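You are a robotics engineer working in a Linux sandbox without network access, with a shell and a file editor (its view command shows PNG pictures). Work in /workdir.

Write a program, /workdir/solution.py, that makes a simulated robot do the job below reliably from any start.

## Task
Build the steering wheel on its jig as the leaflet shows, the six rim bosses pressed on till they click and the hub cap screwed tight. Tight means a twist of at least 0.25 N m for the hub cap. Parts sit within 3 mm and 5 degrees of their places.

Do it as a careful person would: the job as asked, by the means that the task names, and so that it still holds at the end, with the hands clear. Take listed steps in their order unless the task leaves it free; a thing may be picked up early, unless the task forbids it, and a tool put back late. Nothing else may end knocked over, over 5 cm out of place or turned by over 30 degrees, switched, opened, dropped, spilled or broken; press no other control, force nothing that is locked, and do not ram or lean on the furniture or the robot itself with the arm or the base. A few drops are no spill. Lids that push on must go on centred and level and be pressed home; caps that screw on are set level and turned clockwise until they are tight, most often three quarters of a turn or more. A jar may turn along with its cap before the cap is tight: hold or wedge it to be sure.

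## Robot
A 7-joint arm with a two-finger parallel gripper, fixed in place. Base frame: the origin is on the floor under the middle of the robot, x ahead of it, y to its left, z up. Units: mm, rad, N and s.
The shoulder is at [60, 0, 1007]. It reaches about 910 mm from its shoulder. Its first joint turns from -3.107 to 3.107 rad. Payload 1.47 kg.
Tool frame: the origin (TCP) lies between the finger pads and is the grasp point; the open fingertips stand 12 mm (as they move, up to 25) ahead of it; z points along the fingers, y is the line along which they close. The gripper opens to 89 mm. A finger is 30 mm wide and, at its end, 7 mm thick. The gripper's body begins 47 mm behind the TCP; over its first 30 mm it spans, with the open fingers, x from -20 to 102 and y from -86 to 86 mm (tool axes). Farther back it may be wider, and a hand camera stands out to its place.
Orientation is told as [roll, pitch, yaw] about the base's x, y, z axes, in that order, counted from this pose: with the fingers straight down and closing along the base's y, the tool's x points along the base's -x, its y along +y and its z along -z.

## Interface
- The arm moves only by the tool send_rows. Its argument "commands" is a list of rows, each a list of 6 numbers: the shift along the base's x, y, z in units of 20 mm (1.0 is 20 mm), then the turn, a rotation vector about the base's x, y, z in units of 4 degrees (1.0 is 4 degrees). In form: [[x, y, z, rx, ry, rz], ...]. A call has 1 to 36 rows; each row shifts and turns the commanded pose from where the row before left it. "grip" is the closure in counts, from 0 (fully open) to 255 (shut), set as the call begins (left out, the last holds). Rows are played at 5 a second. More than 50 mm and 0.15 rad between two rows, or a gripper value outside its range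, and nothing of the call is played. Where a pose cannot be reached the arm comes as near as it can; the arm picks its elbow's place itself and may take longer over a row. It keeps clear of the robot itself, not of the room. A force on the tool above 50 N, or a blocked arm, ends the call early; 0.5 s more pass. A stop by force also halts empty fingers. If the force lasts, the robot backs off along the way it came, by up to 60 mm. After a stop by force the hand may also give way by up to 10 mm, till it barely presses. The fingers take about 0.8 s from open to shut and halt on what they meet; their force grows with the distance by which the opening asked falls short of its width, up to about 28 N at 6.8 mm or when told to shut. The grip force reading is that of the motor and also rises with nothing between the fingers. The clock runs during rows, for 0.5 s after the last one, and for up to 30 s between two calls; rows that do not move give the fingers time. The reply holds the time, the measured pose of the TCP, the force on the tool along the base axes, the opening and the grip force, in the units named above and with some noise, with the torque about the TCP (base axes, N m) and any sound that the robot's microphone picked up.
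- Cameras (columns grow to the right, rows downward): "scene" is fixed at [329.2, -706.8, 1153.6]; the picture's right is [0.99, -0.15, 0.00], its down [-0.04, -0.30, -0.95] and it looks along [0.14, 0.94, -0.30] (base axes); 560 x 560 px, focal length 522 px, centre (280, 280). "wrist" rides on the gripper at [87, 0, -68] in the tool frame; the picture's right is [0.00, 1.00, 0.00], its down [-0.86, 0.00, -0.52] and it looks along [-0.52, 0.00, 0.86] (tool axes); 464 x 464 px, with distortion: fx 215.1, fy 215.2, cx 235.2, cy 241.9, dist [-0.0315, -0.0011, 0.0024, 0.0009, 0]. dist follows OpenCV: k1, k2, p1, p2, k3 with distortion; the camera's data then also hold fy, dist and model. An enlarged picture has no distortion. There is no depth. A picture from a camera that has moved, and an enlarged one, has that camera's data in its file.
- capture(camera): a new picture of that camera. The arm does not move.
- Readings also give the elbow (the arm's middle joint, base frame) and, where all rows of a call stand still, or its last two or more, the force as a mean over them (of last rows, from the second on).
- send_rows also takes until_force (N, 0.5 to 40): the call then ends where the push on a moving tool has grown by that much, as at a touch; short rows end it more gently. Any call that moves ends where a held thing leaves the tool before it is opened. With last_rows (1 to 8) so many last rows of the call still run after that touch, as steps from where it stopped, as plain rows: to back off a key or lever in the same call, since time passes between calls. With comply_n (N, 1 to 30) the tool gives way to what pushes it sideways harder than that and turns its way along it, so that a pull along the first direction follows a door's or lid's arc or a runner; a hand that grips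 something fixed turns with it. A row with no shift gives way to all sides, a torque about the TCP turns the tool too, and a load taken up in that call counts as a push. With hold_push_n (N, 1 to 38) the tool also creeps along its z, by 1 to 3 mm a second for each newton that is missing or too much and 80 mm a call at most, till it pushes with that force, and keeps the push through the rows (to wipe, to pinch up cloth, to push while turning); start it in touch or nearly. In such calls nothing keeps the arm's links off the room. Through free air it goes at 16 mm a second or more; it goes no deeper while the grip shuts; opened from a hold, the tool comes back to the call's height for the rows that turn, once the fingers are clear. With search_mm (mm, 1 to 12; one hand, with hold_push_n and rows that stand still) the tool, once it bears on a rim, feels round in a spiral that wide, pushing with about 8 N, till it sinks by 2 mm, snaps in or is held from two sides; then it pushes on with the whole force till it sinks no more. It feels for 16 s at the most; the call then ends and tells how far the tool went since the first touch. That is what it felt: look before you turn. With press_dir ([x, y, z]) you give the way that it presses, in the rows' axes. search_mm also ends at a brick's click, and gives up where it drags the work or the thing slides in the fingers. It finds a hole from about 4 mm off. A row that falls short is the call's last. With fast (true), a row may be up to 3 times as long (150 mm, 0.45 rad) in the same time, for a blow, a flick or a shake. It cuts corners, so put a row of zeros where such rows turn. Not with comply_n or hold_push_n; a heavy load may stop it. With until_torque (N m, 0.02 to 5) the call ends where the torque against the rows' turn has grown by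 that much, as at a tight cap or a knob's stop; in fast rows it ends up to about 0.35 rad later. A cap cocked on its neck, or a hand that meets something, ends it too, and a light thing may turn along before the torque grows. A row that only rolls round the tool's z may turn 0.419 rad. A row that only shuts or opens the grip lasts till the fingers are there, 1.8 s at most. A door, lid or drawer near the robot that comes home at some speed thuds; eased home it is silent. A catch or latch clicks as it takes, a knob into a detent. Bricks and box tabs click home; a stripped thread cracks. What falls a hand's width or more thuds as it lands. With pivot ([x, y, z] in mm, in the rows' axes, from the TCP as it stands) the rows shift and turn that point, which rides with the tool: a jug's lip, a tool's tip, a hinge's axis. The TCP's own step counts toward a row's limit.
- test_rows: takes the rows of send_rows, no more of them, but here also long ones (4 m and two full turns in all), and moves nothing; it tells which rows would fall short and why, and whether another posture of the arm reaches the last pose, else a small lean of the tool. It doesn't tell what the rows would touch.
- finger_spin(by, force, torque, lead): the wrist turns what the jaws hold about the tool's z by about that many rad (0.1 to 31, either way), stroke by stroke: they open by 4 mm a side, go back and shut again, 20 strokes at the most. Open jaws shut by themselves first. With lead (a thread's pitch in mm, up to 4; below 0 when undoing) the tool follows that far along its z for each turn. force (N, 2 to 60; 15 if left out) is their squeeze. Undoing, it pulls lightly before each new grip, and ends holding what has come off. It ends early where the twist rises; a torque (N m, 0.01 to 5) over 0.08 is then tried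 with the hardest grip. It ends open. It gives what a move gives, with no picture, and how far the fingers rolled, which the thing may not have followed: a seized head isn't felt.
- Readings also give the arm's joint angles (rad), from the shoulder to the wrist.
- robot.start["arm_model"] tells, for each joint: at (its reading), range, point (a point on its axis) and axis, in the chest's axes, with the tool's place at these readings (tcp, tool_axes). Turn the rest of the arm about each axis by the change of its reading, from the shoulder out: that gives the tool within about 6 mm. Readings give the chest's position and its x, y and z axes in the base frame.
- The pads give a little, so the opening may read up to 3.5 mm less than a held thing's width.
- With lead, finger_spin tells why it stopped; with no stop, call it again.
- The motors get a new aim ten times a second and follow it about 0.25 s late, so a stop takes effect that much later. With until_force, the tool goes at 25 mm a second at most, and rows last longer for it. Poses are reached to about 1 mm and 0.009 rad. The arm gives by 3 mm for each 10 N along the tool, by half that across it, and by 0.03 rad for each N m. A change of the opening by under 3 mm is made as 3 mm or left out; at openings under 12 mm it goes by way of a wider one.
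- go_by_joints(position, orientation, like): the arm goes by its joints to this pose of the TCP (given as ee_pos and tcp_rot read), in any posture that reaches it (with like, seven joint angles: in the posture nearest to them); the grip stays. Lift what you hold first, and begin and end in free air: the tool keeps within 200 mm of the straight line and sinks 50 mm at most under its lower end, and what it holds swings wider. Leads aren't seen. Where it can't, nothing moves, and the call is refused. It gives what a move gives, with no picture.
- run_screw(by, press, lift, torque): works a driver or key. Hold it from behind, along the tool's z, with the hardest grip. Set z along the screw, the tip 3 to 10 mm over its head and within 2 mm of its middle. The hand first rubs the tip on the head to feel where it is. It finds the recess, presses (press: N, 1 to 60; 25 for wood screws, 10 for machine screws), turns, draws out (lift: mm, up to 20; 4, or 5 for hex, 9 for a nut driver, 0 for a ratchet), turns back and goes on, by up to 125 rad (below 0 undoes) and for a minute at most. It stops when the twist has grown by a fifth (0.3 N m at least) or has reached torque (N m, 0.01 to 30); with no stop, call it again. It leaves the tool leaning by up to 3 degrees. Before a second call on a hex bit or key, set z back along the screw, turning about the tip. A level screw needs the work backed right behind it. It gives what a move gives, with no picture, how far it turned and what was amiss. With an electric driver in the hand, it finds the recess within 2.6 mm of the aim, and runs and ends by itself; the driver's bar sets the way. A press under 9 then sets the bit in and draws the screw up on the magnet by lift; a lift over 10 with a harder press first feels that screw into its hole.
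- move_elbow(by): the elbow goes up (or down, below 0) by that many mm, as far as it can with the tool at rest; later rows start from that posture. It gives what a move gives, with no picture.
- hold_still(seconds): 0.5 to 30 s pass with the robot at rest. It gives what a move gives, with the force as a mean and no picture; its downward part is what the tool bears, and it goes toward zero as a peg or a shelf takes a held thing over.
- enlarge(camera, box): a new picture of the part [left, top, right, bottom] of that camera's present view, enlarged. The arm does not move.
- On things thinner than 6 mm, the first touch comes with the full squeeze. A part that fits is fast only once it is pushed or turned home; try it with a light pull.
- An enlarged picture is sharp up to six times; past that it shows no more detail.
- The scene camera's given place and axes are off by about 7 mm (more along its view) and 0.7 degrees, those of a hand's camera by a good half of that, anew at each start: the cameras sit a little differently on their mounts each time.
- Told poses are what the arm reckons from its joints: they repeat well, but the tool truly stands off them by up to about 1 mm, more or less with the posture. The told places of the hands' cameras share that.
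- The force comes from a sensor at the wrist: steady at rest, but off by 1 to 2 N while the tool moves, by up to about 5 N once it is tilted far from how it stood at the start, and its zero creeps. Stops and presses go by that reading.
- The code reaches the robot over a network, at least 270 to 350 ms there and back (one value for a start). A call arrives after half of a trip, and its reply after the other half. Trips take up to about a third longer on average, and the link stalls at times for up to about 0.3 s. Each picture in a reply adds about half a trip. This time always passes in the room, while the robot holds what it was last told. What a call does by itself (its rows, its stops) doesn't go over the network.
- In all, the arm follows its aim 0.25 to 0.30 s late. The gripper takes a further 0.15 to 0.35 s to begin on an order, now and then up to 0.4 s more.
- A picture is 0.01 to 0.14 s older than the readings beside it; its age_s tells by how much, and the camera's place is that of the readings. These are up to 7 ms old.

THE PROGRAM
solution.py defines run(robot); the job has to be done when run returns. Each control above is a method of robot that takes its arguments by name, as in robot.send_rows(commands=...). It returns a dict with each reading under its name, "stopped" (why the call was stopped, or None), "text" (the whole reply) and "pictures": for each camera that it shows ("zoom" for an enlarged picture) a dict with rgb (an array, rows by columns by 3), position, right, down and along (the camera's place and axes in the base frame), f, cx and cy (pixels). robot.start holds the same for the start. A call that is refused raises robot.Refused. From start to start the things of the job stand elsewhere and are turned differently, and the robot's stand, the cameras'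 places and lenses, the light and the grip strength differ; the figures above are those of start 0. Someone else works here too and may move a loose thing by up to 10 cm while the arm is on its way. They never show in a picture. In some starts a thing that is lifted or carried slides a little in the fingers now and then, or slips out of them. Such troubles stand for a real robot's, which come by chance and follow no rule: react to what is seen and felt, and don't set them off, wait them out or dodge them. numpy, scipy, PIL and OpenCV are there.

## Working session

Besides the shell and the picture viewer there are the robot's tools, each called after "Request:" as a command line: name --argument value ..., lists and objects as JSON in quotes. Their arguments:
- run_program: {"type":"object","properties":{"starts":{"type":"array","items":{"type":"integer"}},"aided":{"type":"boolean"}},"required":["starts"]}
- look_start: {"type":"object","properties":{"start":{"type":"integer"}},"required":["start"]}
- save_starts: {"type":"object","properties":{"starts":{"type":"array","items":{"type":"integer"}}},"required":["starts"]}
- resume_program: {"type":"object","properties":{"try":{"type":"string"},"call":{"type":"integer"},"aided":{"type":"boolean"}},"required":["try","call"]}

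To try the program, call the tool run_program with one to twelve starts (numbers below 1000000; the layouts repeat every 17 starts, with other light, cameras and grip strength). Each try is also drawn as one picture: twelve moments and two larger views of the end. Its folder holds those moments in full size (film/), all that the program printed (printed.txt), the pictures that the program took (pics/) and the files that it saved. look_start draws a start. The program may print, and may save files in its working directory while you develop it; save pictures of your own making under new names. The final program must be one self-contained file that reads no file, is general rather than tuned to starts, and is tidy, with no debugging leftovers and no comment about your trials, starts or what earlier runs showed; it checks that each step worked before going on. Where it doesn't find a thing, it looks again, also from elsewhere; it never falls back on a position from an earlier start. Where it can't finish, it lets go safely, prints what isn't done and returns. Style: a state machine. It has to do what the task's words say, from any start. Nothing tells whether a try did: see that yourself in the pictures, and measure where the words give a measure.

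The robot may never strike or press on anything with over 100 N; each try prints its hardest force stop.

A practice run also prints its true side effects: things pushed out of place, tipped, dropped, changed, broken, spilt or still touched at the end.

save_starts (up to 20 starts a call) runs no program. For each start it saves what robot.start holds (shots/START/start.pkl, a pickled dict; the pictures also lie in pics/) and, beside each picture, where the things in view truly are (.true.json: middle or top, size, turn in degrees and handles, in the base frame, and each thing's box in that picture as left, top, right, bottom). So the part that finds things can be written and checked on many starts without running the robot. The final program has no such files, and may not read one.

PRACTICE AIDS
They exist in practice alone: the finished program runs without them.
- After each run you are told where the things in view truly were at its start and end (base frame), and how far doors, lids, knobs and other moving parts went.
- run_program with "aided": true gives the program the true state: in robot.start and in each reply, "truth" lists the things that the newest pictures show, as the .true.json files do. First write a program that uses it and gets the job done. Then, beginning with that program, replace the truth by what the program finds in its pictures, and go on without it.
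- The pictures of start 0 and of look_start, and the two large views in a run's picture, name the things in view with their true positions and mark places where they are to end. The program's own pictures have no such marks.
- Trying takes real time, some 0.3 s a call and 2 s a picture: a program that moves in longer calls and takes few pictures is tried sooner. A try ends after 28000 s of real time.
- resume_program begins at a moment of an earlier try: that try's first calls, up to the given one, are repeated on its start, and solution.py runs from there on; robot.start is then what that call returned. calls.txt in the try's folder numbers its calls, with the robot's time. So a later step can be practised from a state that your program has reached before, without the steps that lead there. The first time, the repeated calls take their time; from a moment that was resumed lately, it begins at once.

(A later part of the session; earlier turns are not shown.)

Request:
run_program --starts '[131,132,133,134,135,136,137,138,139,140]'

```text
start 131: the program ran to its end; ended at 1075 s after 560 calls; force stops 0; side effects: none; picture: runs/046_start131/film.png
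truly, at the start (base frame, mm): wheel spoke middle [383.0, 481.0, 753.0], turned -105.0 degrees; wheel spoke middle [262.0, 525.0, 753.0], turned -82.0 degrees; wheel spoke middle [516.0, 634.0, 753.0], turned -90.0 degrees; wheel spoke middle [368.0, 329.0, 753.0], turned -160.0 degrees; wheel spoke middle [581.0, 475.0, 753.0], turned -178.0 degrees; wheel spoke middle [622.0, 621.0, 753.0], turned -123.0 degrees; rim segment middle [318.0, -122.0, 750.0], turned -171.0 degrees; rim segment middle [609.0, -207.0, 750.0], turned -106.0 degrees; rim segment middle [449.0, -398.0, 750.0], turned 78.0 degrees; rim segment middle [285.0, 15.0, 750.0], turned 165.0 degrees; rim segment middle [513.0, -207.0, 750.0], turned 1.0 degrees; rim segment middle [684.0, -318.0, 750.0], turned -91.0 degrees; rim boss middle [378.0, -253.0, 746.0], turned -40.0 degrees; rim boss middle [417.0, -163.0, 746.0], turned -128.0 degrees; rim boss middle [303.0, -368.0, 746.0], turned -175.0 degrees; rim boss middle [506.0, -317.0, 746.0], turned 139.0 degrees
truly, at the end (base frame, mm): wheel spoke middle [357.0, 102.0, 771.0], turned -150.0 degrees; wheel spoke middle [522.0, 198.0, 771.0], turned 30.0 degrees; wheel spoke middle [440.0, 55.0, 771.0], turned -90.0 degrees; wheel spoke middle [358.0, 197.0, 771.0], turned 150.0 degrees; wheel spoke middle [522.0, 102.0, 771.0], turned -30.0 degrees; wheel spoke middle [440.0, 245.0, 771.0], turned 90.0 degrees; rim segment middle [543.0, 150.0, 768.0], turned -1.0 degrees; rim segment middle [492.0, 60.0, 768.0], turned -60.0 degrees; rim segment middle [337.0, 150.0, 768.0], turned 179.0 degrees; rim segment middle [388.0, 239.0, 768.0], turned 120.0 degrees; rim segment middle [492.0, 239.0, 768.0], turned 60.0 degrees; rim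 segment middle [388.0, 61.0, 768.0], turned -119.0 degrees; rim boss middle [533.0, 204.0, 784.0], turned 34.0 degrees; rim boss middle [440.0, 42.0, 784.0], turned -98.0 degrees; rim boss middle [440.0, 258.0, 784.0], turned -83.0 degrees; rim boss middle [347.0, 204.0, 784.0], turned -160.0 degrees
102 INSERT: the spoke has slid in the hand
234 CARRY: stopped in row 5: the held thing left the tool
246 SEEK gment 0.85 up 0.9 z 27 rjig 159
320 LOOK: the rim segment isn't where it was
543 INSERT: the hub cap has slid in the hand
560 spoke: done
560 rim segment: done
560 rim boss: done
560 hub cap: done

start 132: the program ran to its end; ended at 960 s after 493 calls; force stops 0; side effects: none; picture: runs/046_start132/film.png
truly, at the start (base frame, mm): wheel spoke middle [420.0, 166.0, 753.0], turned -173.0 degrees; wheel spoke middle [377.0, 305.0, 753.0], turned 179.0 degrees; wheel spoke middle [371.0, 412.0, 753.0], turned 175.0 degrees; wheel spoke middle [572.0, 270.0, 753.0], turned -175.0 degrees; wheel spoke middle [553.0, 358.0, 753.0], turned 175.0 degrees; wheel spoke middle [563.0, 516.0, 753.0], turned -57.0 degrees; rim segment middle [335.0, -202.0, 750.0], turned -115.0 degrees; rim segment middle [339.0, -289.0, 750.0], turned -85.0 degrees; rim segment middle [344.0, -551.0, 750.0], turned 172.0 degrees; rim segment middle [523.0, -210.0, 750.0], turned 5.0 degrees; rim segment middle [603.0, -352.0, 750.0], turned 39.0 degrees; rim segment middle [610.0, -186.0, 750.0], turned -172.0 degrees; rim boss middle [278.0, -413.0, 746.0], turned -13.0 degrees; rim boss middle [300.0, -365.0, 746.0], turned -157.0 degrees; rim boss middle [691.0, -309.0, 746.0], turned 136.0 degrees; rim boss middle [718.0, -381.0, 746.0], turned 91.0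 degrees
truly, at the end (base frame, mm): wheel spoke middle [357.0, 48.0, 771.0], turned 150.0 degrees; wheel spoke middle [522.0, 48.0, 771.0], turned 30.0 degrees; wheel spoke middle [522.0, -47.0, 771.0], turned -30.0 degrees; wheel spoke middle [358.0, -48.0, 771.0], turned -150.0 degrees; wheel spoke middle [440.0, 95.0, 771.0], turned 90.0 degrees; wheel spoke middle [440.0, -95.0, 771.0], turned -90.0 degrees; rim segment middle [388.0, -90.0, 768.0], turned -120.0 degrees; rim segment middle [337.0, 0.0, 768.0], turned -179.0 degrees; rim segment middle [492.0, -89.0, 768.0], turned -60.0 degrees; rim segment middle [492.0, 89.0, 768.0], turned 60.0 degrees; rim segment middle [388.0, 90.0, 768.0], turned 120.0 degrees; rim segment middle [543.0, 0.0, 768.0], turned 0.0 degrees; rim boss middle [440.0, 108.0, 784.0], turned 55.0 degrees; rim boss middle [440.0, -108.0, 784.0], turned -112.0 degrees; rim boss middle [347.0, -54.0, 784.0], turned 151.0 degrees; rim boss middle [533.0, -54.0, 784.0], turned 119.0 degrees
493 spoke: done
493 rim segment: done
493 rim boss: done
493 hub cap: done

start 133: the program ran to its end; ended at 1090 s after 586 calls; force stops 0; side effects: none; picture: runs/046_start133/film.png
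truly, at the start (base frame, mm): wheel spoke middle [385.0, 660.0, 753.0], turned -171.0 degrees; wheel spoke middle [361.0, 381.0, 753.0], turned -51.0 degrees; wheel spoke middle [376.0, 531.0, 753.0], turned 174.0 degrees; wheel spoke middle [536.0, 411.0, 753.0], turned -171.0 degrees; wheel spoke middle [550.0, 491.0, 753.0], turned 180.0 degrees; wheel spoke middle [586.0, 621.0, 753.0], turned -151.0 degrees; rim segment middle [319.0, -50.0, 750.0], turned -173.0 degrees; rim segment middle [338.0, -157.0, 750.0], turned -92.0 degrees; rim segment middle [382.0, -222.0, 750.0], turned -80.0 degrees; rim segment middle [603.0, -48.0, 750.0], turned 66.0 degrees; rim segment middle [422.0, -18.0, 750.0], turned 89.0 degrees; rim segment middle [659.0, -385.0, 750.0], turned 6.0 degrees; rim boss middle [520.0, -152.0, 746.0], turned -83.0 degrees; rim boss middle [485.0, -86.0, 746.0], turned -84.0 degrees; rim boss middle [272.0, 60.0, 746.0], turned 136.0 degrees; rim boss middle [400.0, -281.0, 746.0], turned -94.0 degrees
truly, at the end (base frame, mm): wheel spoke middle [440.0, 54.0, 771.0], turned -90.0 degrees; wheel spoke middle [522.0, 197.0, 771.0], turned 30.0 degrees; wheel spoke middle [522.0, 102.0, 771.0], turned -30.0 degrees; wheel spoke middle [357.0, 102.0, 771.0], turned -150.0 degrees; wheel spoke middle [357.0, 197.0, 771.0], turned 150.0 degrees; wheel spoke middle [440.0, 245.0, 771.0], turned 90.0 degrees; rim segment middle [336.0, 150.0, 768.0], turned 180.0 degrees; rim segment middle [492.0, 61.0, 768.0], turned -60.0 degrees; rim segment middle [389.0, 60.0, 768.0], turned -119.0 degrees; rim segment middle [492.0, 240.0, 768.0], turned 60.0 degrees; rim segment middle [388.0, 239.0, 768.0], turned 120.0 degrees; rim segment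 middle [543.0, 150.0, 768.0], turned 0.0 degrees; rim boss middle [440.0, 258.0, 784.0], turned -38.0 degrees; rim boss middle [533.0, 96.0, 784.0], turned -56.0 degrees; rim boss middle [346.0, 96.0, 784.0], turned 135.0 degrees; rim boss middle [440.0, 42.0, 784.0], turned -49.0 degrees
166 INSERT: the spoke stays 5.6 mm over its seat
226 GRIP: stopped in row 4: the held thing left the tool
339 GRIP: the rim segment has been moved
586 spoke: done
586 rim segment: done
586 rim boss: done
586 hub cap: done

start 134: the program ran to its end; ended at 966 s after 499 calls; force stops 0; side effects: none; picture: runs/046_start134/film.png
truly, at the start (base frame, mm): wheel spoke middle [70.0, 535.0, 753.0], turned -44.0 degrees; wheel spoke middle [180.0, 408.0, 753.0], turned -113.0 degrees; wheel spoke middle [-28.0, 529.0, 753.0], turned 132.0 degrees; wheel spoke middle [299.0, 676.0, 753.0], turned 48.0 degrees; wheel spoke middle [132.0, 661.0, 753.0], turned -156.0 degrees; wheel spoke middle [-54.0, 686.0, 753.0], turned 43.0 degrees; rim segment middle [551.0, 10.0, 750.0], turned 140.0 degrees; rim segment middle [568.0, 386.0, 750.0], turned -46.0 degrees; rim segment middle [750.0, 342.0, 750.0], turned -9.0 degrees; rim segment middle [509.0, 223.0, 750.0], turned -162.0 degrees; rim segment middle [653.0, -95.0, 750.0], turned 58.0 degrees; rim segment middle [673.0, 121.0, 750.0], turned 110.0 degrees; rim boss middle [501.0, 37.0, 746.0], turned -136.0 degrees; rim boss middle [440.0, 173.0, 746.0], turned -2.0 degrees; rim boss middle [350.0, 156.0, 746.0], turned -138.0 degrees; rim boss middle [768.0, 84.0, 746.0], turned -53.0 degrees
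truly, at the end (base frame, mm): wheel spoke middle [255.0, 322.0, 771.0], turned -165.0 degrees; wheel spoke middle [322.0, 255.0, 771.0], turned -105.0 degrees; wheel spoke middle [438.0, 371.0, 771.0], turned 15.0 degrees; wheel spoke middle [371.0, 438.0, 771.0], turned 75.0 degrees; wheel spoke middle [414.0, 279.0, 771.0], turned -45.0 degrees; wheel spoke middle [279.0, 414.0, 771.0], turned 135.0 degrees; rim segment middle [274.0, 274.0, 768.0], turned -135.0 degrees; rim segment middle [374.0, 247.0, 768.0], turned -76.0 degrees; rim segment middle [419.0, 419.0, 768.0], turned 45.0 degrees; rim segment middle [446.0, 320.0, 768.0], turned -15.0 degrees; rim segment middle [320.0, 447.0, 768.0], turned 104.0 degrees; rim segment middle [247.0, 374.0, 768.0], turned 165.0 degrees; rim boss middle [270.0, 423.0, 784.0], turned -76.0 degrees; rim boss middle [319.0, 243.0, 784.0], turned 11.0 degrees; rim boss middle [243.0, 319.0, 784.0], turned -109.0 degrees; rim boss middle [423.0, 270.0, 784.0], turned -23.0 degrees
77 GRIP: the spoke has been moved
499 spoke: done
499 rim segment: done
499 rim boss: done
499 hub cap: done

start 135: the program ran to its end; ended at 988 s after 516 calls; force stops 0; side effects: none; picture: runs/046_start135/film.png
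truly, at the start (base frame, mm): wheel spoke middle [327.0, 218.0, 753.0], turned -80.0 degrees; wheel spoke middle [384.0, 347.0, 753.0], turned -177.0 degrees; wheel spoke middle [378.0, 505.0, 753.0], turned 140.0 degrees; wheel spoke middle [541.0, 261.0, 753.0], turned -178.0 degrees; wheel spoke middle [654.0, 341.0, 753.0], turned 171.0 degrees; wheel spoke middle [548.0, 458.0, 753.0], turned -159.0 degrees; rim segment middle [352.0, -233.0, 750.0], turned -85.0 degrees; rim segment middle [601.0, -339.0, 750.0], turned -63.0 degrees; rim segment middle [372.0, -366.0, 750.0], turned 22.0 degrees; rim segment middle [543.0, -488.0, 750.0], turned -3.0 degrees; rim segment middle [461.0, -284.0, 750.0], turned 169.0 degrees; rim segment middle [565.0, -224.0, 750.0], turned -150.0 degrees; rim boss middle [287.0, -161.0, 746.0], turned 63.0 degrees; rim boss middle [312.0, -453.0, 746.0], turned -174.0 degrees; rim boss middle [354.0, -153.0, 746.0], turned -163.0 degrees; rim boss middle [369.0, -489.0, 746.0], turned -75.0 degrees
truly, at the end (base frame, mm): wheel spoke middle [522.0, -48.0, 771.0], turned -30.0 degrees; wheel spoke middle [440.0, -95.0, 771.0], turned -90.0 degrees; wheel spoke middle [522.0, 48.0, 771.0], turned 30.0 degrees; wheel spoke middle [357.0, 47.0, 771.0], turned 150.0 degrees; wheel spoke middle [440.0, 95.0, 771.0], turned 90.0 degrees; wheel spoke middle [358.0, -48.0, 771.0], turned -150.0 degrees; rim segment middle [492.0, -90.0, 768.0], turned -60.0 degrees; rim segment middle [337.0, 0.0, 768.0], turned -179.0 degrees; rim segment middle [388.0, 89.0, 768.0], turned 120.0 degrees; rim segment middle [492.0, 89.0, 768.0], turned 60.0 degrees; rim segment middle [543.0, 0.0, 768.0], turned 0.0 degrees; rim segment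 middle [388.0, -89.0, 768.0], turned -119.0 degrees; rim boss middle [347.0, -54.0, 784.0], turned 79.0 degrees; rim boss middle [440.0, 108.0, 784.0], turned -82.0 degrees; rim boss middle [346.0, 54.0, 784.0], turned -148.0 degrees; rim boss middle [440.0, -108.0, 784.0], turned -30.0 degrees
82 GRIP: the spoke has been moved
322 CARRY: stopped in row 4: the held thing left the tool
516 spoke: done
516 rim segment: done
516 rim boss: done
516 hub cap: done

start 136: the program ran to its end; ended at 953 s after 504 calls; force stops 0; side effects: none; picture: runs/046_start136/film.png
truly, at the start (base frame, mm): wheel spoke middle [128.0, 434.0, 753.0], turned 108.0 degrees; wheel spoke middle [29.0, 527.0, 753.0], turned -134.0 degrees; wheel spoke middle [-30.0, 705.0, 753.0], turned -33.0 degrees; wheel spoke middle [232.0, 601.0, 753.0], turned -131.0 degrees; wheel spoke middle [174.0, 643.0, 753.0], turned -135.0 degrees; wheel spoke middle [76.0, 789.0, 753.0], turned -178.0 degrees; rim segment middle [582.0, -10.0, 750.0], turned -41.0 degrees; rim segment middle [549.0, 286.0, 750.0], turned 6.0 degrees; rim segment middle [497.0, 58.0, 750.0], turned 87.0 degrees; rim segment middle [574.0, 169.0, 750.0], turned 140.0 degrees; rim segment middle [773.0, 235.0, 750.0], turned -114.0 degrees; rim segment middle [719.0, -83.0, 750.0], turned 135.0 degrees; rim boss middle [596.0, 93.0, 746.0], turned 96.0 degrees; rim boss middle [391.0, 97.0, 746.0], turned 121.0 degrees; rim boss middle [723.0, 115.0, 746.0], turned 141.0 degrees; rim boss middle [634.0, 247.0, 746.0], turned 88.0 degrees
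truly, at the end (base frame, mm): wheel spoke middle [371.0, 438.0, 771.0], turned 75.0 degrees; wheel spoke middle [438.0, 371.0, 771.0], turned 15.0 degrees; wheel spoke middle [413.0, 279.0, 771.0], turned -45.0 degrees; wheel spoke middle [321.0, 254.0, 771.0], turned -105.0 degrees; wheel spoke middle [255.0, 322.0, 771.0], turned -165.0 degrees; wheel spoke middle [279.0, 414.0, 771.0], turned 135.0 degrees; rim segment middle [373.0, 246.0, 768.0], turned -75.0 degrees; rim segment middle [446.0, 320.0, 768.0], turned -15.0 degrees; rim segment middle [247.0, 373.0, 768.0], turned 165.0 degrees; rim segment middle [320.0, 446.0, 768.0], turned 105.0 degrees; rim segment middle [419.0, 420.0, 768.0], turned 45.0 degrees; rim segment middle [274.0, 274.0, 768.0], turned -136.0 degrees; rim boss middle [374.0, 451.0, 784.0], turned 140.0 degrees; rim boss middle [450.0, 374.0, 784.0], turned 152.0 degrees; rim boss middle [270.0, 423.0, 784.0], turned -173.0 degrees; rim boss middle [422.0, 270.0, 784.0], turned 88.0 degrees
63 GRIP: the spoke has been moved
504 spoke: done
504 rim segment: done
504 rim boss: done
504 hub cap: done

start 137: the program ran to its end; ended at 1142 s after 583 calls; force stops 0; side effects: none; picture: runs/046_start137/film.png
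truly, at the start (base frame, mm): wheel spoke middle [345.0, 309.0, 753.0], turned -178.0 degrees; wheel spoke middle [369.0, 403.0, 753.0], turned -169.0 degrees; wheel spoke middle [370.0, 574.0, 753.0], turned -59.0 degrees; wheel spoke middle [690.0, 367.0, 753.0], turned -77.0 degrees; wheel spoke middle [298.0, 184.0, 753.0], turned 55.0 degrees; wheel spoke middle [512.0, 591.0, 753.0], turned -97.0 degrees; rim segment middle [405.0, -506.0, 750.0], turned 167.0 degrees; rim segment middle [318.0, -309.0, 750.0], turned 2.0 degrees; rim segment middle [456.0, -276.0, 750.0], turned 128.0 degrees; rim segment middle [472.0, -173.0, 750.0], turned -97.0 degrees; rim segment middle [317.0, -184.0, 750.0], turned 102.0 degrees; rim segment middle [664.0, -267.0, 750.0], turned -113.0 degrees; rim boss middle [499.0, -373.0, 746.0], turned 163.0 degrees; rim boss middle [325.0, -83.0, 746.0], turned 55.0 degrees; rim boss middle [564.0, -244.0, 746.0], turned 164.0 degrees; rim boss middle [371.0, -331.0, 746.0], turned 81.0 degrees
truly, at the end (base frame, mm): wheel spoke middle [357.0, 98.0, 771.0], turned 150.0 degrees; wheel spoke middle [357.0, 3.0, 771.0], turned -150.0 degrees; wheel spoke middle [522.0, 3.0, 771.0], turned -30.0 degrees; wheel spoke middle [440.0, 146.0, 771.0], turned 90.0 degrees; wheel spoke middle [522.0, 98.0, 771.0], turned 30.0 degrees; wheel spoke middle [440.0, -45.0, 771.0], turned -90.0 degrees; rim segment middle [491.0, -39.0, 768.0], turned -60.0 degrees; rim segment middle [388.0, 140.0, 768.0], turned 120.0 degrees; rim segment middle [336.0, 50.0, 768.0], turned -180.0 degrees; rim segment middle [388.0, -39.0, 768.0], turned -120.0 degrees; rim segment middle [491.0, 140.0, 768.0], turned 60.0 degrees; rim segment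 middle [543.0, 50.0, 768.0], turned 0.0 degrees; rim boss middle [440.0, -58.0, 784.0], turned -167.0 degrees; rim boss middle [533.0, 104.0, 784.0], turned 85.0 degrees; rim boss middle [346.0, 104.0, 784.0], turned -151.0 degrees; rim boss middle [346.0, -4.0, 784.0], turned 126.0 degrees
250 GRIP: stopped in row 4: the held thing left the tool
292 CARRY: stopped in row 5: the held thing left the tool
307 SEEK gment 0.76 up -1.0 z 9 rjig 252
315 SEEK gment 0.75 up -1.0 z 9 rjig 252
387 PARK: stopped in row 1: the held thing left the tool
583 spoke: done
583 rim segment: done
583 rim boss: done
583 hub cap: done

start 138: the program ran to its end; ended at 912 s after 483 calls; force stops 0; side effects: none; picture: runs/046_start138/film.png
truly, at the start (base frame, mm): wheel spoke middle [581.0, 521.0, 753.0], turned 18.0 degrees; wheel spoke middle [360.0, 355.0, 753.0], turned -167.0 degrees; wheel spoke middle [341.0, 529.0, 753.0], turned 124.0 degrees; wheel spoke middle [562.0, 220.0, 753.0], turned -154.0 degrees; wheel spoke middle [545.0, 325.0, 753.0], turned 178.0 degrees; wheel spoke middle [624.0, 427.0, 753.0], turned 178.0 degrees; rim segment middle [340.0, -177.0, 750.0], turned -174.0 degrees; rim segment middle [326.0, -509.0, 750.0], turned 17.0 degrees; rim segment middle [621.0, -139.0, 750.0], turned 112.0 degrees; rim segment middle [614.0, -229.0, 750.0], turned -98.0 degrees; rim segment middle [675.0, -445.0, 750.0], turned 164.0 degrees; rim segment middle [465.0, -419.0, 750.0], turned -153.0 degrees; rim boss middle [336.0, -294.0, 746.0], turned 29.0 degrees; rim boss middle [284.0, -205.0, 746.0], turned 11.0 degrees; rim boss middle [637.0, -350.0, 746.0], turned -33.0 degrees; rim boss middle [462.0, -279.0, 746.0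], turned -108.0 degrees
truly, at the end (base frame, mm): wheel spoke middle [522.0, 48.0, 771.0], turned 30.0 degrees; wheel spoke middle [440.0, 95.0, 771.0], turned 90.0 degrees; wheel spoke middle [522.0, -48.0, 771.0], turned -30.0 degrees; wheel spoke middle [357.0, 47.0, 771.0], turned 150.0 degrees; wheel spoke middle [357.0, -48.0, 771.0], turned -150.0 degrees; wheel spoke middle [440.0, -96.0, 771.0], turned -90.0 degrees; rim segment middle [337.0, 0.0, 768.0], turned 180.0 degrees; rim segment middle [388.0, 89.0, 768.0], turned 120.0 degrees; rim segment middle [492.0, 90.0, 768.0], turned 60.0 degrees; rim segment middle [388.0, -90.0, 768.0], turned -119.0 degrees; rim segment middle [543.0, 0.0, 768.0], turned 1.0 degrees; rim segment middle [492.0, -90.0, 768.0], turned -60.0 degrees; rim boss middle [440.0, -108.0, 784.0], turned 58.0 degrees; rim boss middle [346.0, -54.0, 784.0], turned 40.0 degrees; rim boss middle [440.0, 108.0, 784.0], turned 14.0 degrees; rim boss middle [346.0, 54.0, 784.0], turned -61.0 degrees
483 spoke: done
483 rim segment: done
483 rim boss: done
483 hub cap: done

start 139: the program ran to its end; ended at 963 s after 510 calls; force stops 0; side effects: none; picture: runs/046_start139/film.png
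truly, at the start (base frame, mm): wheel spoke middle [128.0, 438.0, 753.0], turned -137.0 degrees; wheel spoke middle [61.0, 536.0, 753.0], turned -110.0 degrees; wheel spoke middle [-9.0, 624.0, 753.0], turned 36.0 degrees; wheel spoke middle [239.0, 427.0, 753.0], turned 32.0 degrees; wheel spoke middle [298.0, 640.0, 753.0], turned -136.0 degrees; wheel spoke middle [198.0, 763.0, 753.0], turned 160.0 degrees; rim segment middle [387.0, 110.0, 750.0], turned 0.0 degrees; rim segment middle [510.0, 72.0, 750.0], turned 110.0 degrees; rim segment middle [556.0, -16.0, 750.0], turned -30.0 degrees; rim segment middle [619.0, 353.0, 750.0], turned 147.0 degrees; rim segment middle [769.0, -76.0, 750.0], turned -34.0 degrees; rim segment middle [719.0, 135.0, 750.0], turned -34.0 degrees; rim boss middle [596.0, -95.0, 746.0], turned 21.0 degrees; rim boss middle [833.0, 272.0, 746.0], turned -61.0 degrees; rim boss middle [667.0, 185.0, 746.0], turned 17.0 degrees; rim boss middle [749.0, 45.0, 746.0], turned 36.0 degrees
truly, at the end (base frame, mm): wheel spoke middle [315.0, 379.0, 771.0], turned 135.0 degrees; wheel spoke middle [290.0, 286.0, 771.0], turned -165.0 degrees; wheel spoke middle [473.0, 335.0, 771.0], turned 15.0 degrees; wheel spoke middle [406.0, 403.0, 771.0], turned 75.0 degrees; wheel spoke middle [357.0, 220.0, 771.0], turned -105.0 degrees; wheel spoke middle [449.0, 243.0, 771.0], turned -45.0 degrees; rim segment middle [309.0, 238.0, 768.0], turned -135.0 degrees; rim segment middle [282.0, 338.0, 768.0], turned 165.0 degrees; rim segment middle [482.0, 285.0, 768.0], turned -15.0 degrees; rim segment middle [356.0, 411.0, 768.0], turned 105.0 degrees; rim segment middle [455.0, 384.0, 768.0], turned 45.0 degrees; rim segment middle [408.0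, 211.0, 768.0], turned -75.0 degrees; rim boss middle [486.0, 339.0, 784.0], turned 81.0 degrees; rim boss middle [277.0, 283.0, 784.0], turned -14.0 degrees; rim boss middle [410.0, 415.0, 784.0], turned 45.0 degrees; rim boss middle [354.0, 207.0, 784.0], turned 66.0 degrees
510 spoke: done
510 rim segment: done
510 rim boss: done
510 hub cap: done

start 140: the program ran to its end; ended at 978 s after 520 calls; force stops 0; side effects: none; picture: runs/046_start140/film.png
truly, at the start (base frame, mm): wheel spoke middle [356.0, 347.0, 753.0], turned -156.0 degrees; wheel spoke middle [373.0, 498.0, 753.0], turned 172.0 degrees; wheel spoke middle [370.0, 624.0, 753.0], turned 162.0 degrees; wheel spoke middle [573.0, 407.0, 753.0], turned -173.0 degrees; wheel spoke middle [612.0, 492.0, 753.0], turned 180.0 degrees; wheel spoke middle [537.0, 636.0, 753.0], turned 49.0 degrees; rim segment middle [331.0, -396.0, 750.0], turned -16.0 degrees; rim segment middle [479.0, -193.0, 750.0], turned -71.0 degrees; rim segment middle [616.0, -150.0, 750.0], turned 131.0 degrees; rim segment middle [465.0, -56.0, 750.0], turned -55.0 degrees; rim segment middle [632.0, 50.0, 750.0], turned -159.0 degrees; rim segment middle [565.0, -300.0, 750.0], turned 83.0 degrees; rim boss middle [418.0, -300.0, 746.0], turned 7.0 degrees; rim boss middle [324.0, -270.0, 746.0], turned -5.0 degrees; rim boss middle [319.0, 12.0, 746.0], turned 103.0 degrees; rim boss middle [364.0, -45.0, 746.0], turned 40.0 degrees
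truly, at the end (base frame, mm): wheel spoke middle [357.0, 102.0, 771.0], turned -150.0 degrees; wheel spoke middle [522.0, 102.0, 771.0], turned -30.0 degrees; wheel spoke middle [522.0, 198.0, 771.0], turned 30.0 degrees; wheel spoke middle [357.0, 197.0, 771.0], turned 150.0 degrees; wheel spoke middle [440.0, 55.0, 771.0], turned -90.0 degrees; wheel spoke middle [440.0, 245.0, 771.0], turned 90.0 degrees; rim segment middle [491.0, 240.0, 768.0], turned 60.0 degrees; rim segment middle [388.0, 61.0, 768.0], turned -120.0 degrees; rim segment middle [336.0, 150.0, 768.0], turned 180.0 degrees; rim segment middle [491.0, 61.0, 768.0], turned -60.0 degrees; rim segment middle [544.0, 150.0, 768.0], turned 0.0 degrees; rim segment middle [388.0, 240.0, 768.0], turned 120.0 degrees; rim boss middle [440.0, 258.0, 784.0], turned 82.0 degrees; rim boss middle [533.0, 96.0, 784.0], turned 53.0 degrees; rim boss middle [346.0, 96.0, 784.0], turned 119.0 degrees; rim boss middle [346.0, 204.0, 784.0], turned 85.0 degrees
520 spoke: done
520 rim segment: done
520 rim boss: done
520 hub cap: done
```

```bash
cd /workdir/runs; for s in 046_start*; do echo "$s snaps: $(grep -c 'heard: snap' $s/log.txt) $(grep finge $s/log.txt | grep '#' | tail -1 | sed 's/.*p\[/p[/' | cut -c1-420)"; grep -h "heard" $s/log.txt | sed 's/.*heard: //' | sort | uniq -c | tr '\n' ';'; echo; done; ls 046_start131 | grep -v "^fit\|^ck\|^seek"; ls 046_start131/film
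```

```text
046_start131 snaps: 6 p[440.1 150.4 812.3] F[0.5 0.9 0.4] Mz-0.02 op48.0 q[ 0.1  0.1  0.3  2.4 -0.   0.6 -0.7] az0.4 fingers rolled: 6.929 | strokes: 5 | stopped: the twist at the wrist rose to the torque asked for
      6 snap;
046_start132 snaps: 6 p[439.6   0.9 809.4] F[ 0.6  0.2 -0.5] Mz-0.01 op47.9 q[-0.  -0.   0.   2.6  0.   0.6 -0.8] az0.0 fingers rolled: 6.737 | strokes: 5 | stopped: the twist at the wrist rose to the torque asked for
      6 snap;
046_start133 snaps: 6 p[439.9 150.2 809.3] F[-0.9  0.3 -0.2] Mz0.01 op48.1 q[ 0.1  0.1  0.2  2.5 -0.   0.6 -0.7] az0.4 fingers rolled: 6.754 | strokes: 5 | stopped: the twist at the wrist rose to the torque asked for
      6 snap;
046_start134 snaps: 6 p[346.7 346.7 809.7] F[-0.7  1.   1.7] Mz0.02 op48.1 q[ 0.4  0.2  0.5  2.3 -0.2  0.6 -0.6] az0.9 fingers rolled: 6.737 | strokes: 5 | stopped: the twist at the wrist rose to the torque asked for
      6 snap;
046_start135 snaps: 6 p[440.1   0.4 810.2] F[ 0.2 -0.2 -0.1] Mz0.01 op48.0 q[-0.  -0.   0.   2.6 -0.   0.6 -0.8] az0.0 fingers rolled: 6.754 | strokes: 5 | stopped: the twist at the wrist rose to the torque asked for
      6 snap;
046_start136 snaps: 6 p[346.  346.7 810.2] F[-0.4  0.4  0.2] Mz0.01 op47.9 q[ 0.4  0.2  0.5  2.3 -0.2  0.6 -0.6] az0.9 fingers rolled: 6.754 | strokes: 5 | stopped: the twist at the wrist rose to the torque asked for
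      6 snap;
046_start137 snaps: 6 p[440.1  50.7 809. ] F[ 0.3 -0.4 -0.5] Mz0.02 op47.9 q[ 0.1  0.   0.1  2.6  0.   0.6 -0.7] az0.1 fingers rolled: 6.894 | strokes: 5 | stopped: the twist at the wrist rose to the torque asked for
      6 snap;
046_start138 snaps: 6 p[440.2   0.7 806.7] F[ 0.3  0.  -0.3] Mz0.0 op47.9 q[-0.   0.   0.   2.6 -0.   0.6 -0.8] az0.0 fingers rolled: 6.72 | strokes: 5 | stopped: the twist at the wrist rose to the torque asked for
      6 snap;
046_start139 snaps: 6 p[382.2 311.1 809.5] F[-0.8 -0.7  0.3] Mz-0.02 op48.0 q[ 0.3  0.2  0.5  2.3 -0.2  0.6 -0.7] az0.8 fingers rolled: 6.929 | strokes: 5 | stopped: the twist at the wrist rose to the torque asked for
      6 snap;
046_start140 snaps: 6 p[439.5 150.2 808.3] F[ 0.1 -0.3  0.2] Mz-0.03 op47.9 q[ 0.1  0.1  0.3  2.5 -0.1  0.6 -0.7] az0.4 fingers rolled: 6.737 | strokes: 5 | stopped: the twist at the wrist rose to the torque asked for
      6 snap;
calls.txt
film
film.png
log.txt
pics
printed.txt
solution.py
00_0s.png
01_44s.png
02_81s.png
03_126s.png
04_178s.png
05_261s.png
06_331s.png
07_463s.png
08_642s.png
09_797s.png
10_936s.png
11_1075s.png
```

View /workdir/runs/046_start137/film.png

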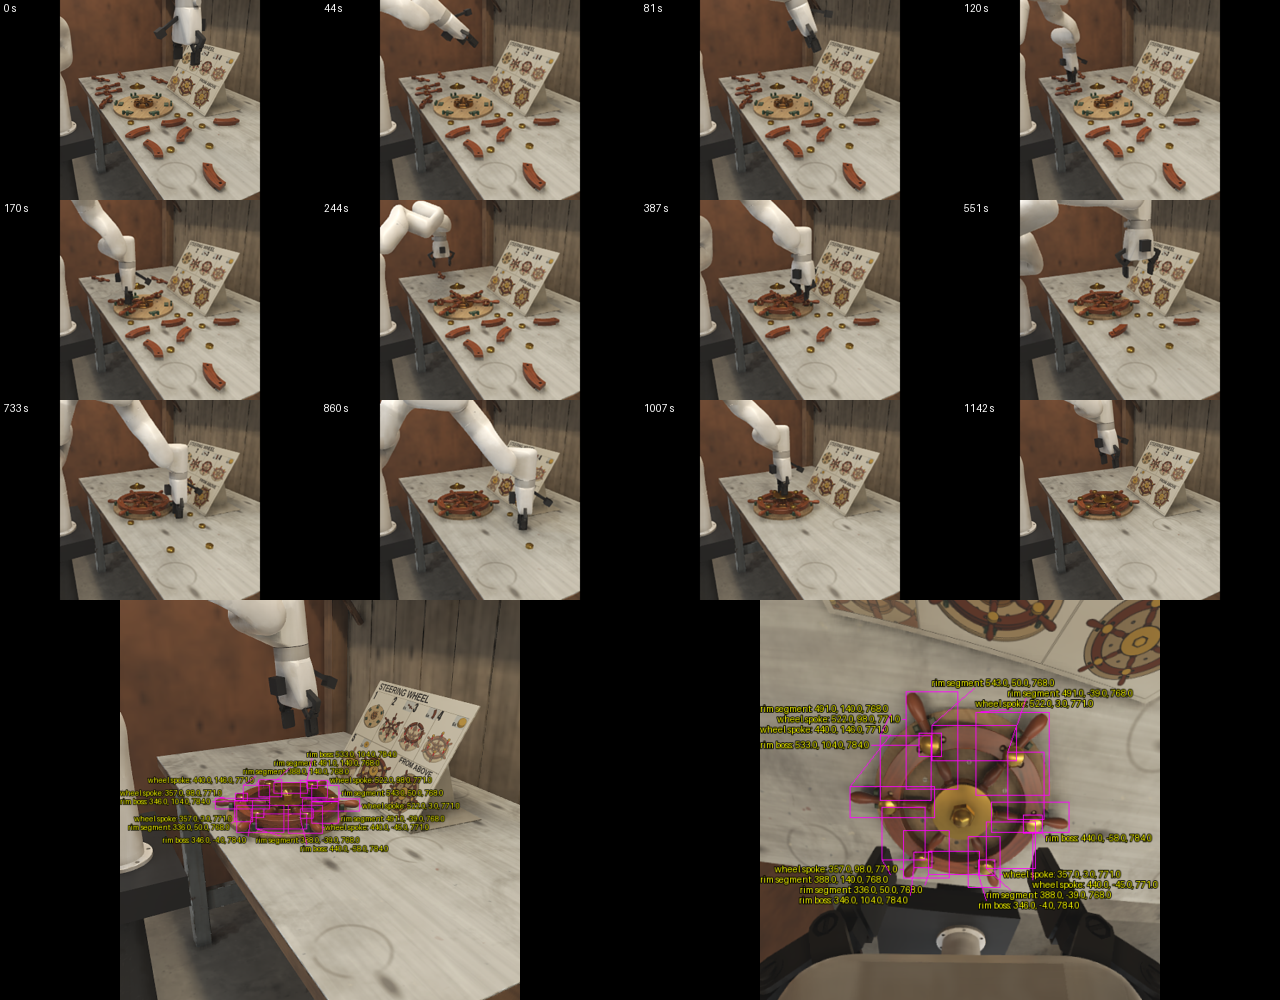

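```bash
cd /workdir/runs/046_start133; n=$(grep -n "stays 5.6" log.txt | head -1 | cut -d: -f1); sed -n "$((n-32)),$((n+26))p" log.txt | cut -c1-200
```

```text
   #146 t234 send_ 1 {'until_force': 8} p[498.9 114.9 802.5] F[-0.1  0.2 -0.3] Mz0.01 op16.6 q[ 0.4  0.2 -0.2  2.3  0.1  0.6  0.7] az0.3 
   #147 t237 send_ 14 {'until_force': 10} p[499.6 114.9 785.3] F[-0.6  1.   5. ] Mz0.03 op16.6 q[ 0.4  0.3 -0.2  2.3  0.1  0.6  0.7] az0.3 
   gap 0.0
   #148 t239 send_ 1 {'grip': 164} p[499.4 114.8 785.4] F[-0.1  0.  -0.2] Mz0.01 op31.1 q[ 0.4  0.3 -0.2  2.3  0.1  0.6  0.7] az0.3 
   #149 t241 send_ 3 {} p[498.5 114.5 852.5] F[-0.1  0.  -0.7] Mz0.01 op31.1 q[ 0.4  0.1 -0.2  2.3  0.   0.8  0.7] az0.3 
== check real 278 
   #150 t242 send_ 1 {'grip': 1} p[498.9 114.6 852.8] F[ 0.   0.3 -0.5] Mz0.01 op88.1 q[ 0.4  0.1 -0.2  2.3  0.   0.8  0.7] az0.3 
   fit86 wheel sup 0.80 n1256 d[0.34 0.11 0.  ] r[ 0.    0.   -0.07] at[440.14 148.95 739.67] h-90 up1.000
   fit87 spoke sup 0.79 n383 try0/4 d[ 0.39 -0.37  0.  ] r[ 0.    0.   -0.21] at[440.71 148.88 757.67] h-30 up1.000
== choose real 280 
== look real 280 spoke at [385.37 658.22 752.67] r734 fetch False lean 9 twist -0.94 open 32 site [68.03 -0.64  5.08]
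   #152 t248 send_ 17 {'grip': 1} p[405.7 649.5 839.5] F[-0.1 -0.2 -0.1] Mz0.02 op88.1 q[ 1.   1.   0.1  1.  -0.1  1.   1. ] az1.1 
   fit88 spoke sup 0.88 n420 try0/4 d[0.53 0.12 0.  ] r[0.   0.   0.35] at[480.76 672.84 739.67] h-171 up1.000
== grip real 285 
   #154 t250 send_ 3 {'grip': 163} p[409.8 656.3 798.8] F[-0.1  0.3 -0.5] Mz0.0 op32.6 q[ 1.   1.1  0.1  0.9 -0.1  1.   1. ] az1.1 
   fit89 spoke sup 0.89 n352 try0/4 d[-0.29 -0.18  0.  ] r[-0.   -0.   -0.02] at[480.48 672.62 739.67] h-171 up1.000
   #156 t253 send_ 8 {'until_force': 6} p[412.9 659.6 769.5] F[ 0.   0.1 -0.2] Mz0.01 op32.6 q[ 1.   1.2  0.1  0.8 -0.1  1.   1. ] az1.1 
   #157 t255 send_ 1 {'grip': 254} p[412.7 659.7 769.7] F[-0.3  0.4  0.1] Mz0.0 op17.0 q[ 1.   1.2  0.1  0.8 -0.1  1.   1. ] az1.1 
   #158 t257 send_ 4 {} p[412.4 659.6 801.6] F[-0.3  0.1 -0.7] Mz0.0 op17.0 q[ 1.   1.1  0.1  0.8 -0.1  1.   1. ] az1.1 
== carry real 292 
   fit90 spoke sup 0.89 n242 try1/4 d[1.26 0.68 0.32] r[1.74 0.03 0.09] at[481.36 672.88 771.77] h-171 up0.999
   #160 t262 send_ 19 {} p[441.3  78.6 829.9] F[-0.3  0.3 -0.7] Mz0.01 op17.0 q[-0.1  0.   0.2  2.4  0.1  0.8 -1.5] az0.1 
== insert real 300 seat 0 twist 1.36
   fit91 spoke sup 0.91 n241 try0/1 d[ 0.07  0.14 -0.66] r[-1.04  0.5   0.07] at[439.98 148.03 800.57] h-90 up1.000
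   fit92 wheel sup 0.88 n824 d[-0.05  0.03  0.  ] r[0.   0.   0.05] at[439.61 148.77 739.67] h-90 up1.000
   #162 t264 send_ 6 {'until_force': 8} p[441.5  78.8 804. ] F[-0.2  0.3 -0.8] Mz0.02 op17.0 q[-0.1  0.1  0.2  2.4  0.1  0.7 -1.5] az0.1 
   fit93 spoke sup 0.90 n241 try0/4 d[ 0.5   0.04 -0.62] r[0.39 0.06 0.02] at[439.96 149.04 775.32] h-90 up1.000
   fit94 wheel sup 0.85 n542 d[ 0.46  0.13 -0.  ] r[ 0.   -0.    0.02] at[440.17 148.87 739.67] h-90 up1.000
   #164 t266 send_ 1 {'until_force': 8} p[442.   78.4 803.8] F[ 0.   0.5 -0.5] Mz0.02 op17.0 q[-0.1  0.1  0.2  2.4  0.1  0.7 -1.5] az0.1 
   #165 t270 send_ 14 {'until_force': 10} p[442.1  78.7 792.5] F[0.3 1.1 0. ] Mz0.05 op17.0 q[-0.1  0.1  0.2  2.4  0.1  0.7 -1.5] az0.1 stopped in row 13: TOUCH
   #166 t271 send_ 6 {'until_force': 10} p[442.   79.2 792.1] F[-0.2  1.3 -0.2] Mz0.02 op17.0 q[-0.1  0.1  0.2  2.4  0.1  0.7 -1.5] az0.1 stopped in row 5: TOUCH
   gap 5.6
INSERT: the spoke stays 5.6 mm over its seat
== recover real 312 
   #167 t273 send_ 5 {} p[441.9  77.8 828.2] F[-0.1  0.5 -0.5] Mz0.03 op17.0 q[-0.1  0.   0.2  2.4  0.1  0.8 -1.5] az0.1 
== carry real 315 
   fit95 spoke sup 0.90 n250 try1/4 d[-0.84 -0.01  0.18] r[ 0.18  3.56 -0.26] at[440.47 147.81 803.3 ] h-91 up0.998
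   #169 t275 send_ 3 {} p[440.7  80.3 829.5] F[ 0.3  0.4 -0.3] Mz0.02 op17.0 q[-0.1  0.   0.3  2.4  0.   0.8 -1.4] az0.2 
== insert real 318 seat 0 twist 1.36
   fit96 spoke sup 0.86 n250 try0/4 d[-0.35 -0.09  0.24] r[ 0.23 -0.11 -0.03] at[438.32 148.32 800.06] h-90 up1.000
   fit97 wheel sup 0.88 n813 d[-0.04 -0.06  0.  ] r[0.   0.   0.05] at[439.62 148.69 739.67] h-90 up1.000
   #171 t278 send_ 6 {'until_force': 8} p[440.4  80.5 804. ] F[ 0.3  0.2 -0.6] Mz0.02 op17.0 q[-0.1  0.1  0.3  2.4  0.   0.7 -1.4] az0.2 
   fit98 spoke sup 0.91 n252 try0/1 d[ 0.14 -0.08 -0.09] r[-0.18  0.12 -0.01] at[438.29 148.94 774.91] h-90 up1.000
   fit99 wheel sup 0.86 n550 d[-0.05  0.17  0.  ] r[0.   0.   0.04] at[439.63 148.92 739.67] h-90 up1.000
   #173 t279 send_ 1 {'until_force': 8} p[441.5  80.1 804.3] F[ 0.4  0.3 -0.6] Mz0.02 op17.0 q[-0.1  0.1  0.3  2.4  0.   0.7 -1.4] az0.2 
   #174 t283 send_ 14 {'until_force': 10} p[441.7  80.8 787.4] F[-1.6  1.8  6.6] Mz0.0 op17.0 q[-0.1  0.1  0.3  2.4  0.   0.7 -1.4] az0.2 
   gap 0.5
   #175 t285 send_ 1 {'grip': 163} p[441.5  80.8 787.4] F[ 0.   0.3 -0.4] Mz0.01 op31.4 q[-0.1  0.1  0.3  2.4  0.   0.7 -1.4] az0.2 
   #176 t286 send_ 3 {} p[448.1  78.9 853.8] F[ 0.   0.2 -0.5] Mz0.02 op31.4 q[-0.1 -0.   0.3  2.4  0.   0.9 -1.4] az0.2 
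== check real 330 
   #177 t288 send_ 1 {'grip': 1} p[448.4  79.1 853.6] F[ 0.1  0.2 -0.5] Mz0.01 op88.8 q[-0.1  0.   0.3  2.4  0.   0.9 -1.4] az0.2 
   fit100 wheel sup 0.91 n833 d[ 0.06  0.35 -0.  ] r[ 0.   -0.    0.02] at[439.76 149.09 739.67] h-90 up1.000
   fit101 spoke sup 0.86 n417 try0/4 d[-0.08 -0.42 -0.  ] r[ 0.   -0.    0.12] at[439.47 148.67 757.67] h-90 up1.000
== choose real 334 
== look real 334 spoke at [586.25 619.02 752.67] r812 fetch True lean 13 twist -0.40 open 34 site [145.94  -0.     4.91]
   #179 t293 send_ 16 {'grip': 1} p[523.7 585.5 837.1] F[-0.3  0.  -0.1] Mz0.0 op88.8 q[ 0.9  1.   0.1  1.  -0.3  1.   0.5] az0.9 
   fit102 spoke sup 0.74 n346 try0/4 d[0.35 0.01 0.  ] r[-0.   -0.    0.59] at[670.66 665.32 739.67] h-151 up1.000
== grip real 338 
   #181 t296 send_ 3 {'grip': 158} p[532.5 588.6 798.2] F[ 0.   0.1 -0.3] Mz0.01 op34.0 q[ 0.9  1.1  0.1  0.9 -0.3  1.   0.5] az0.9 
```

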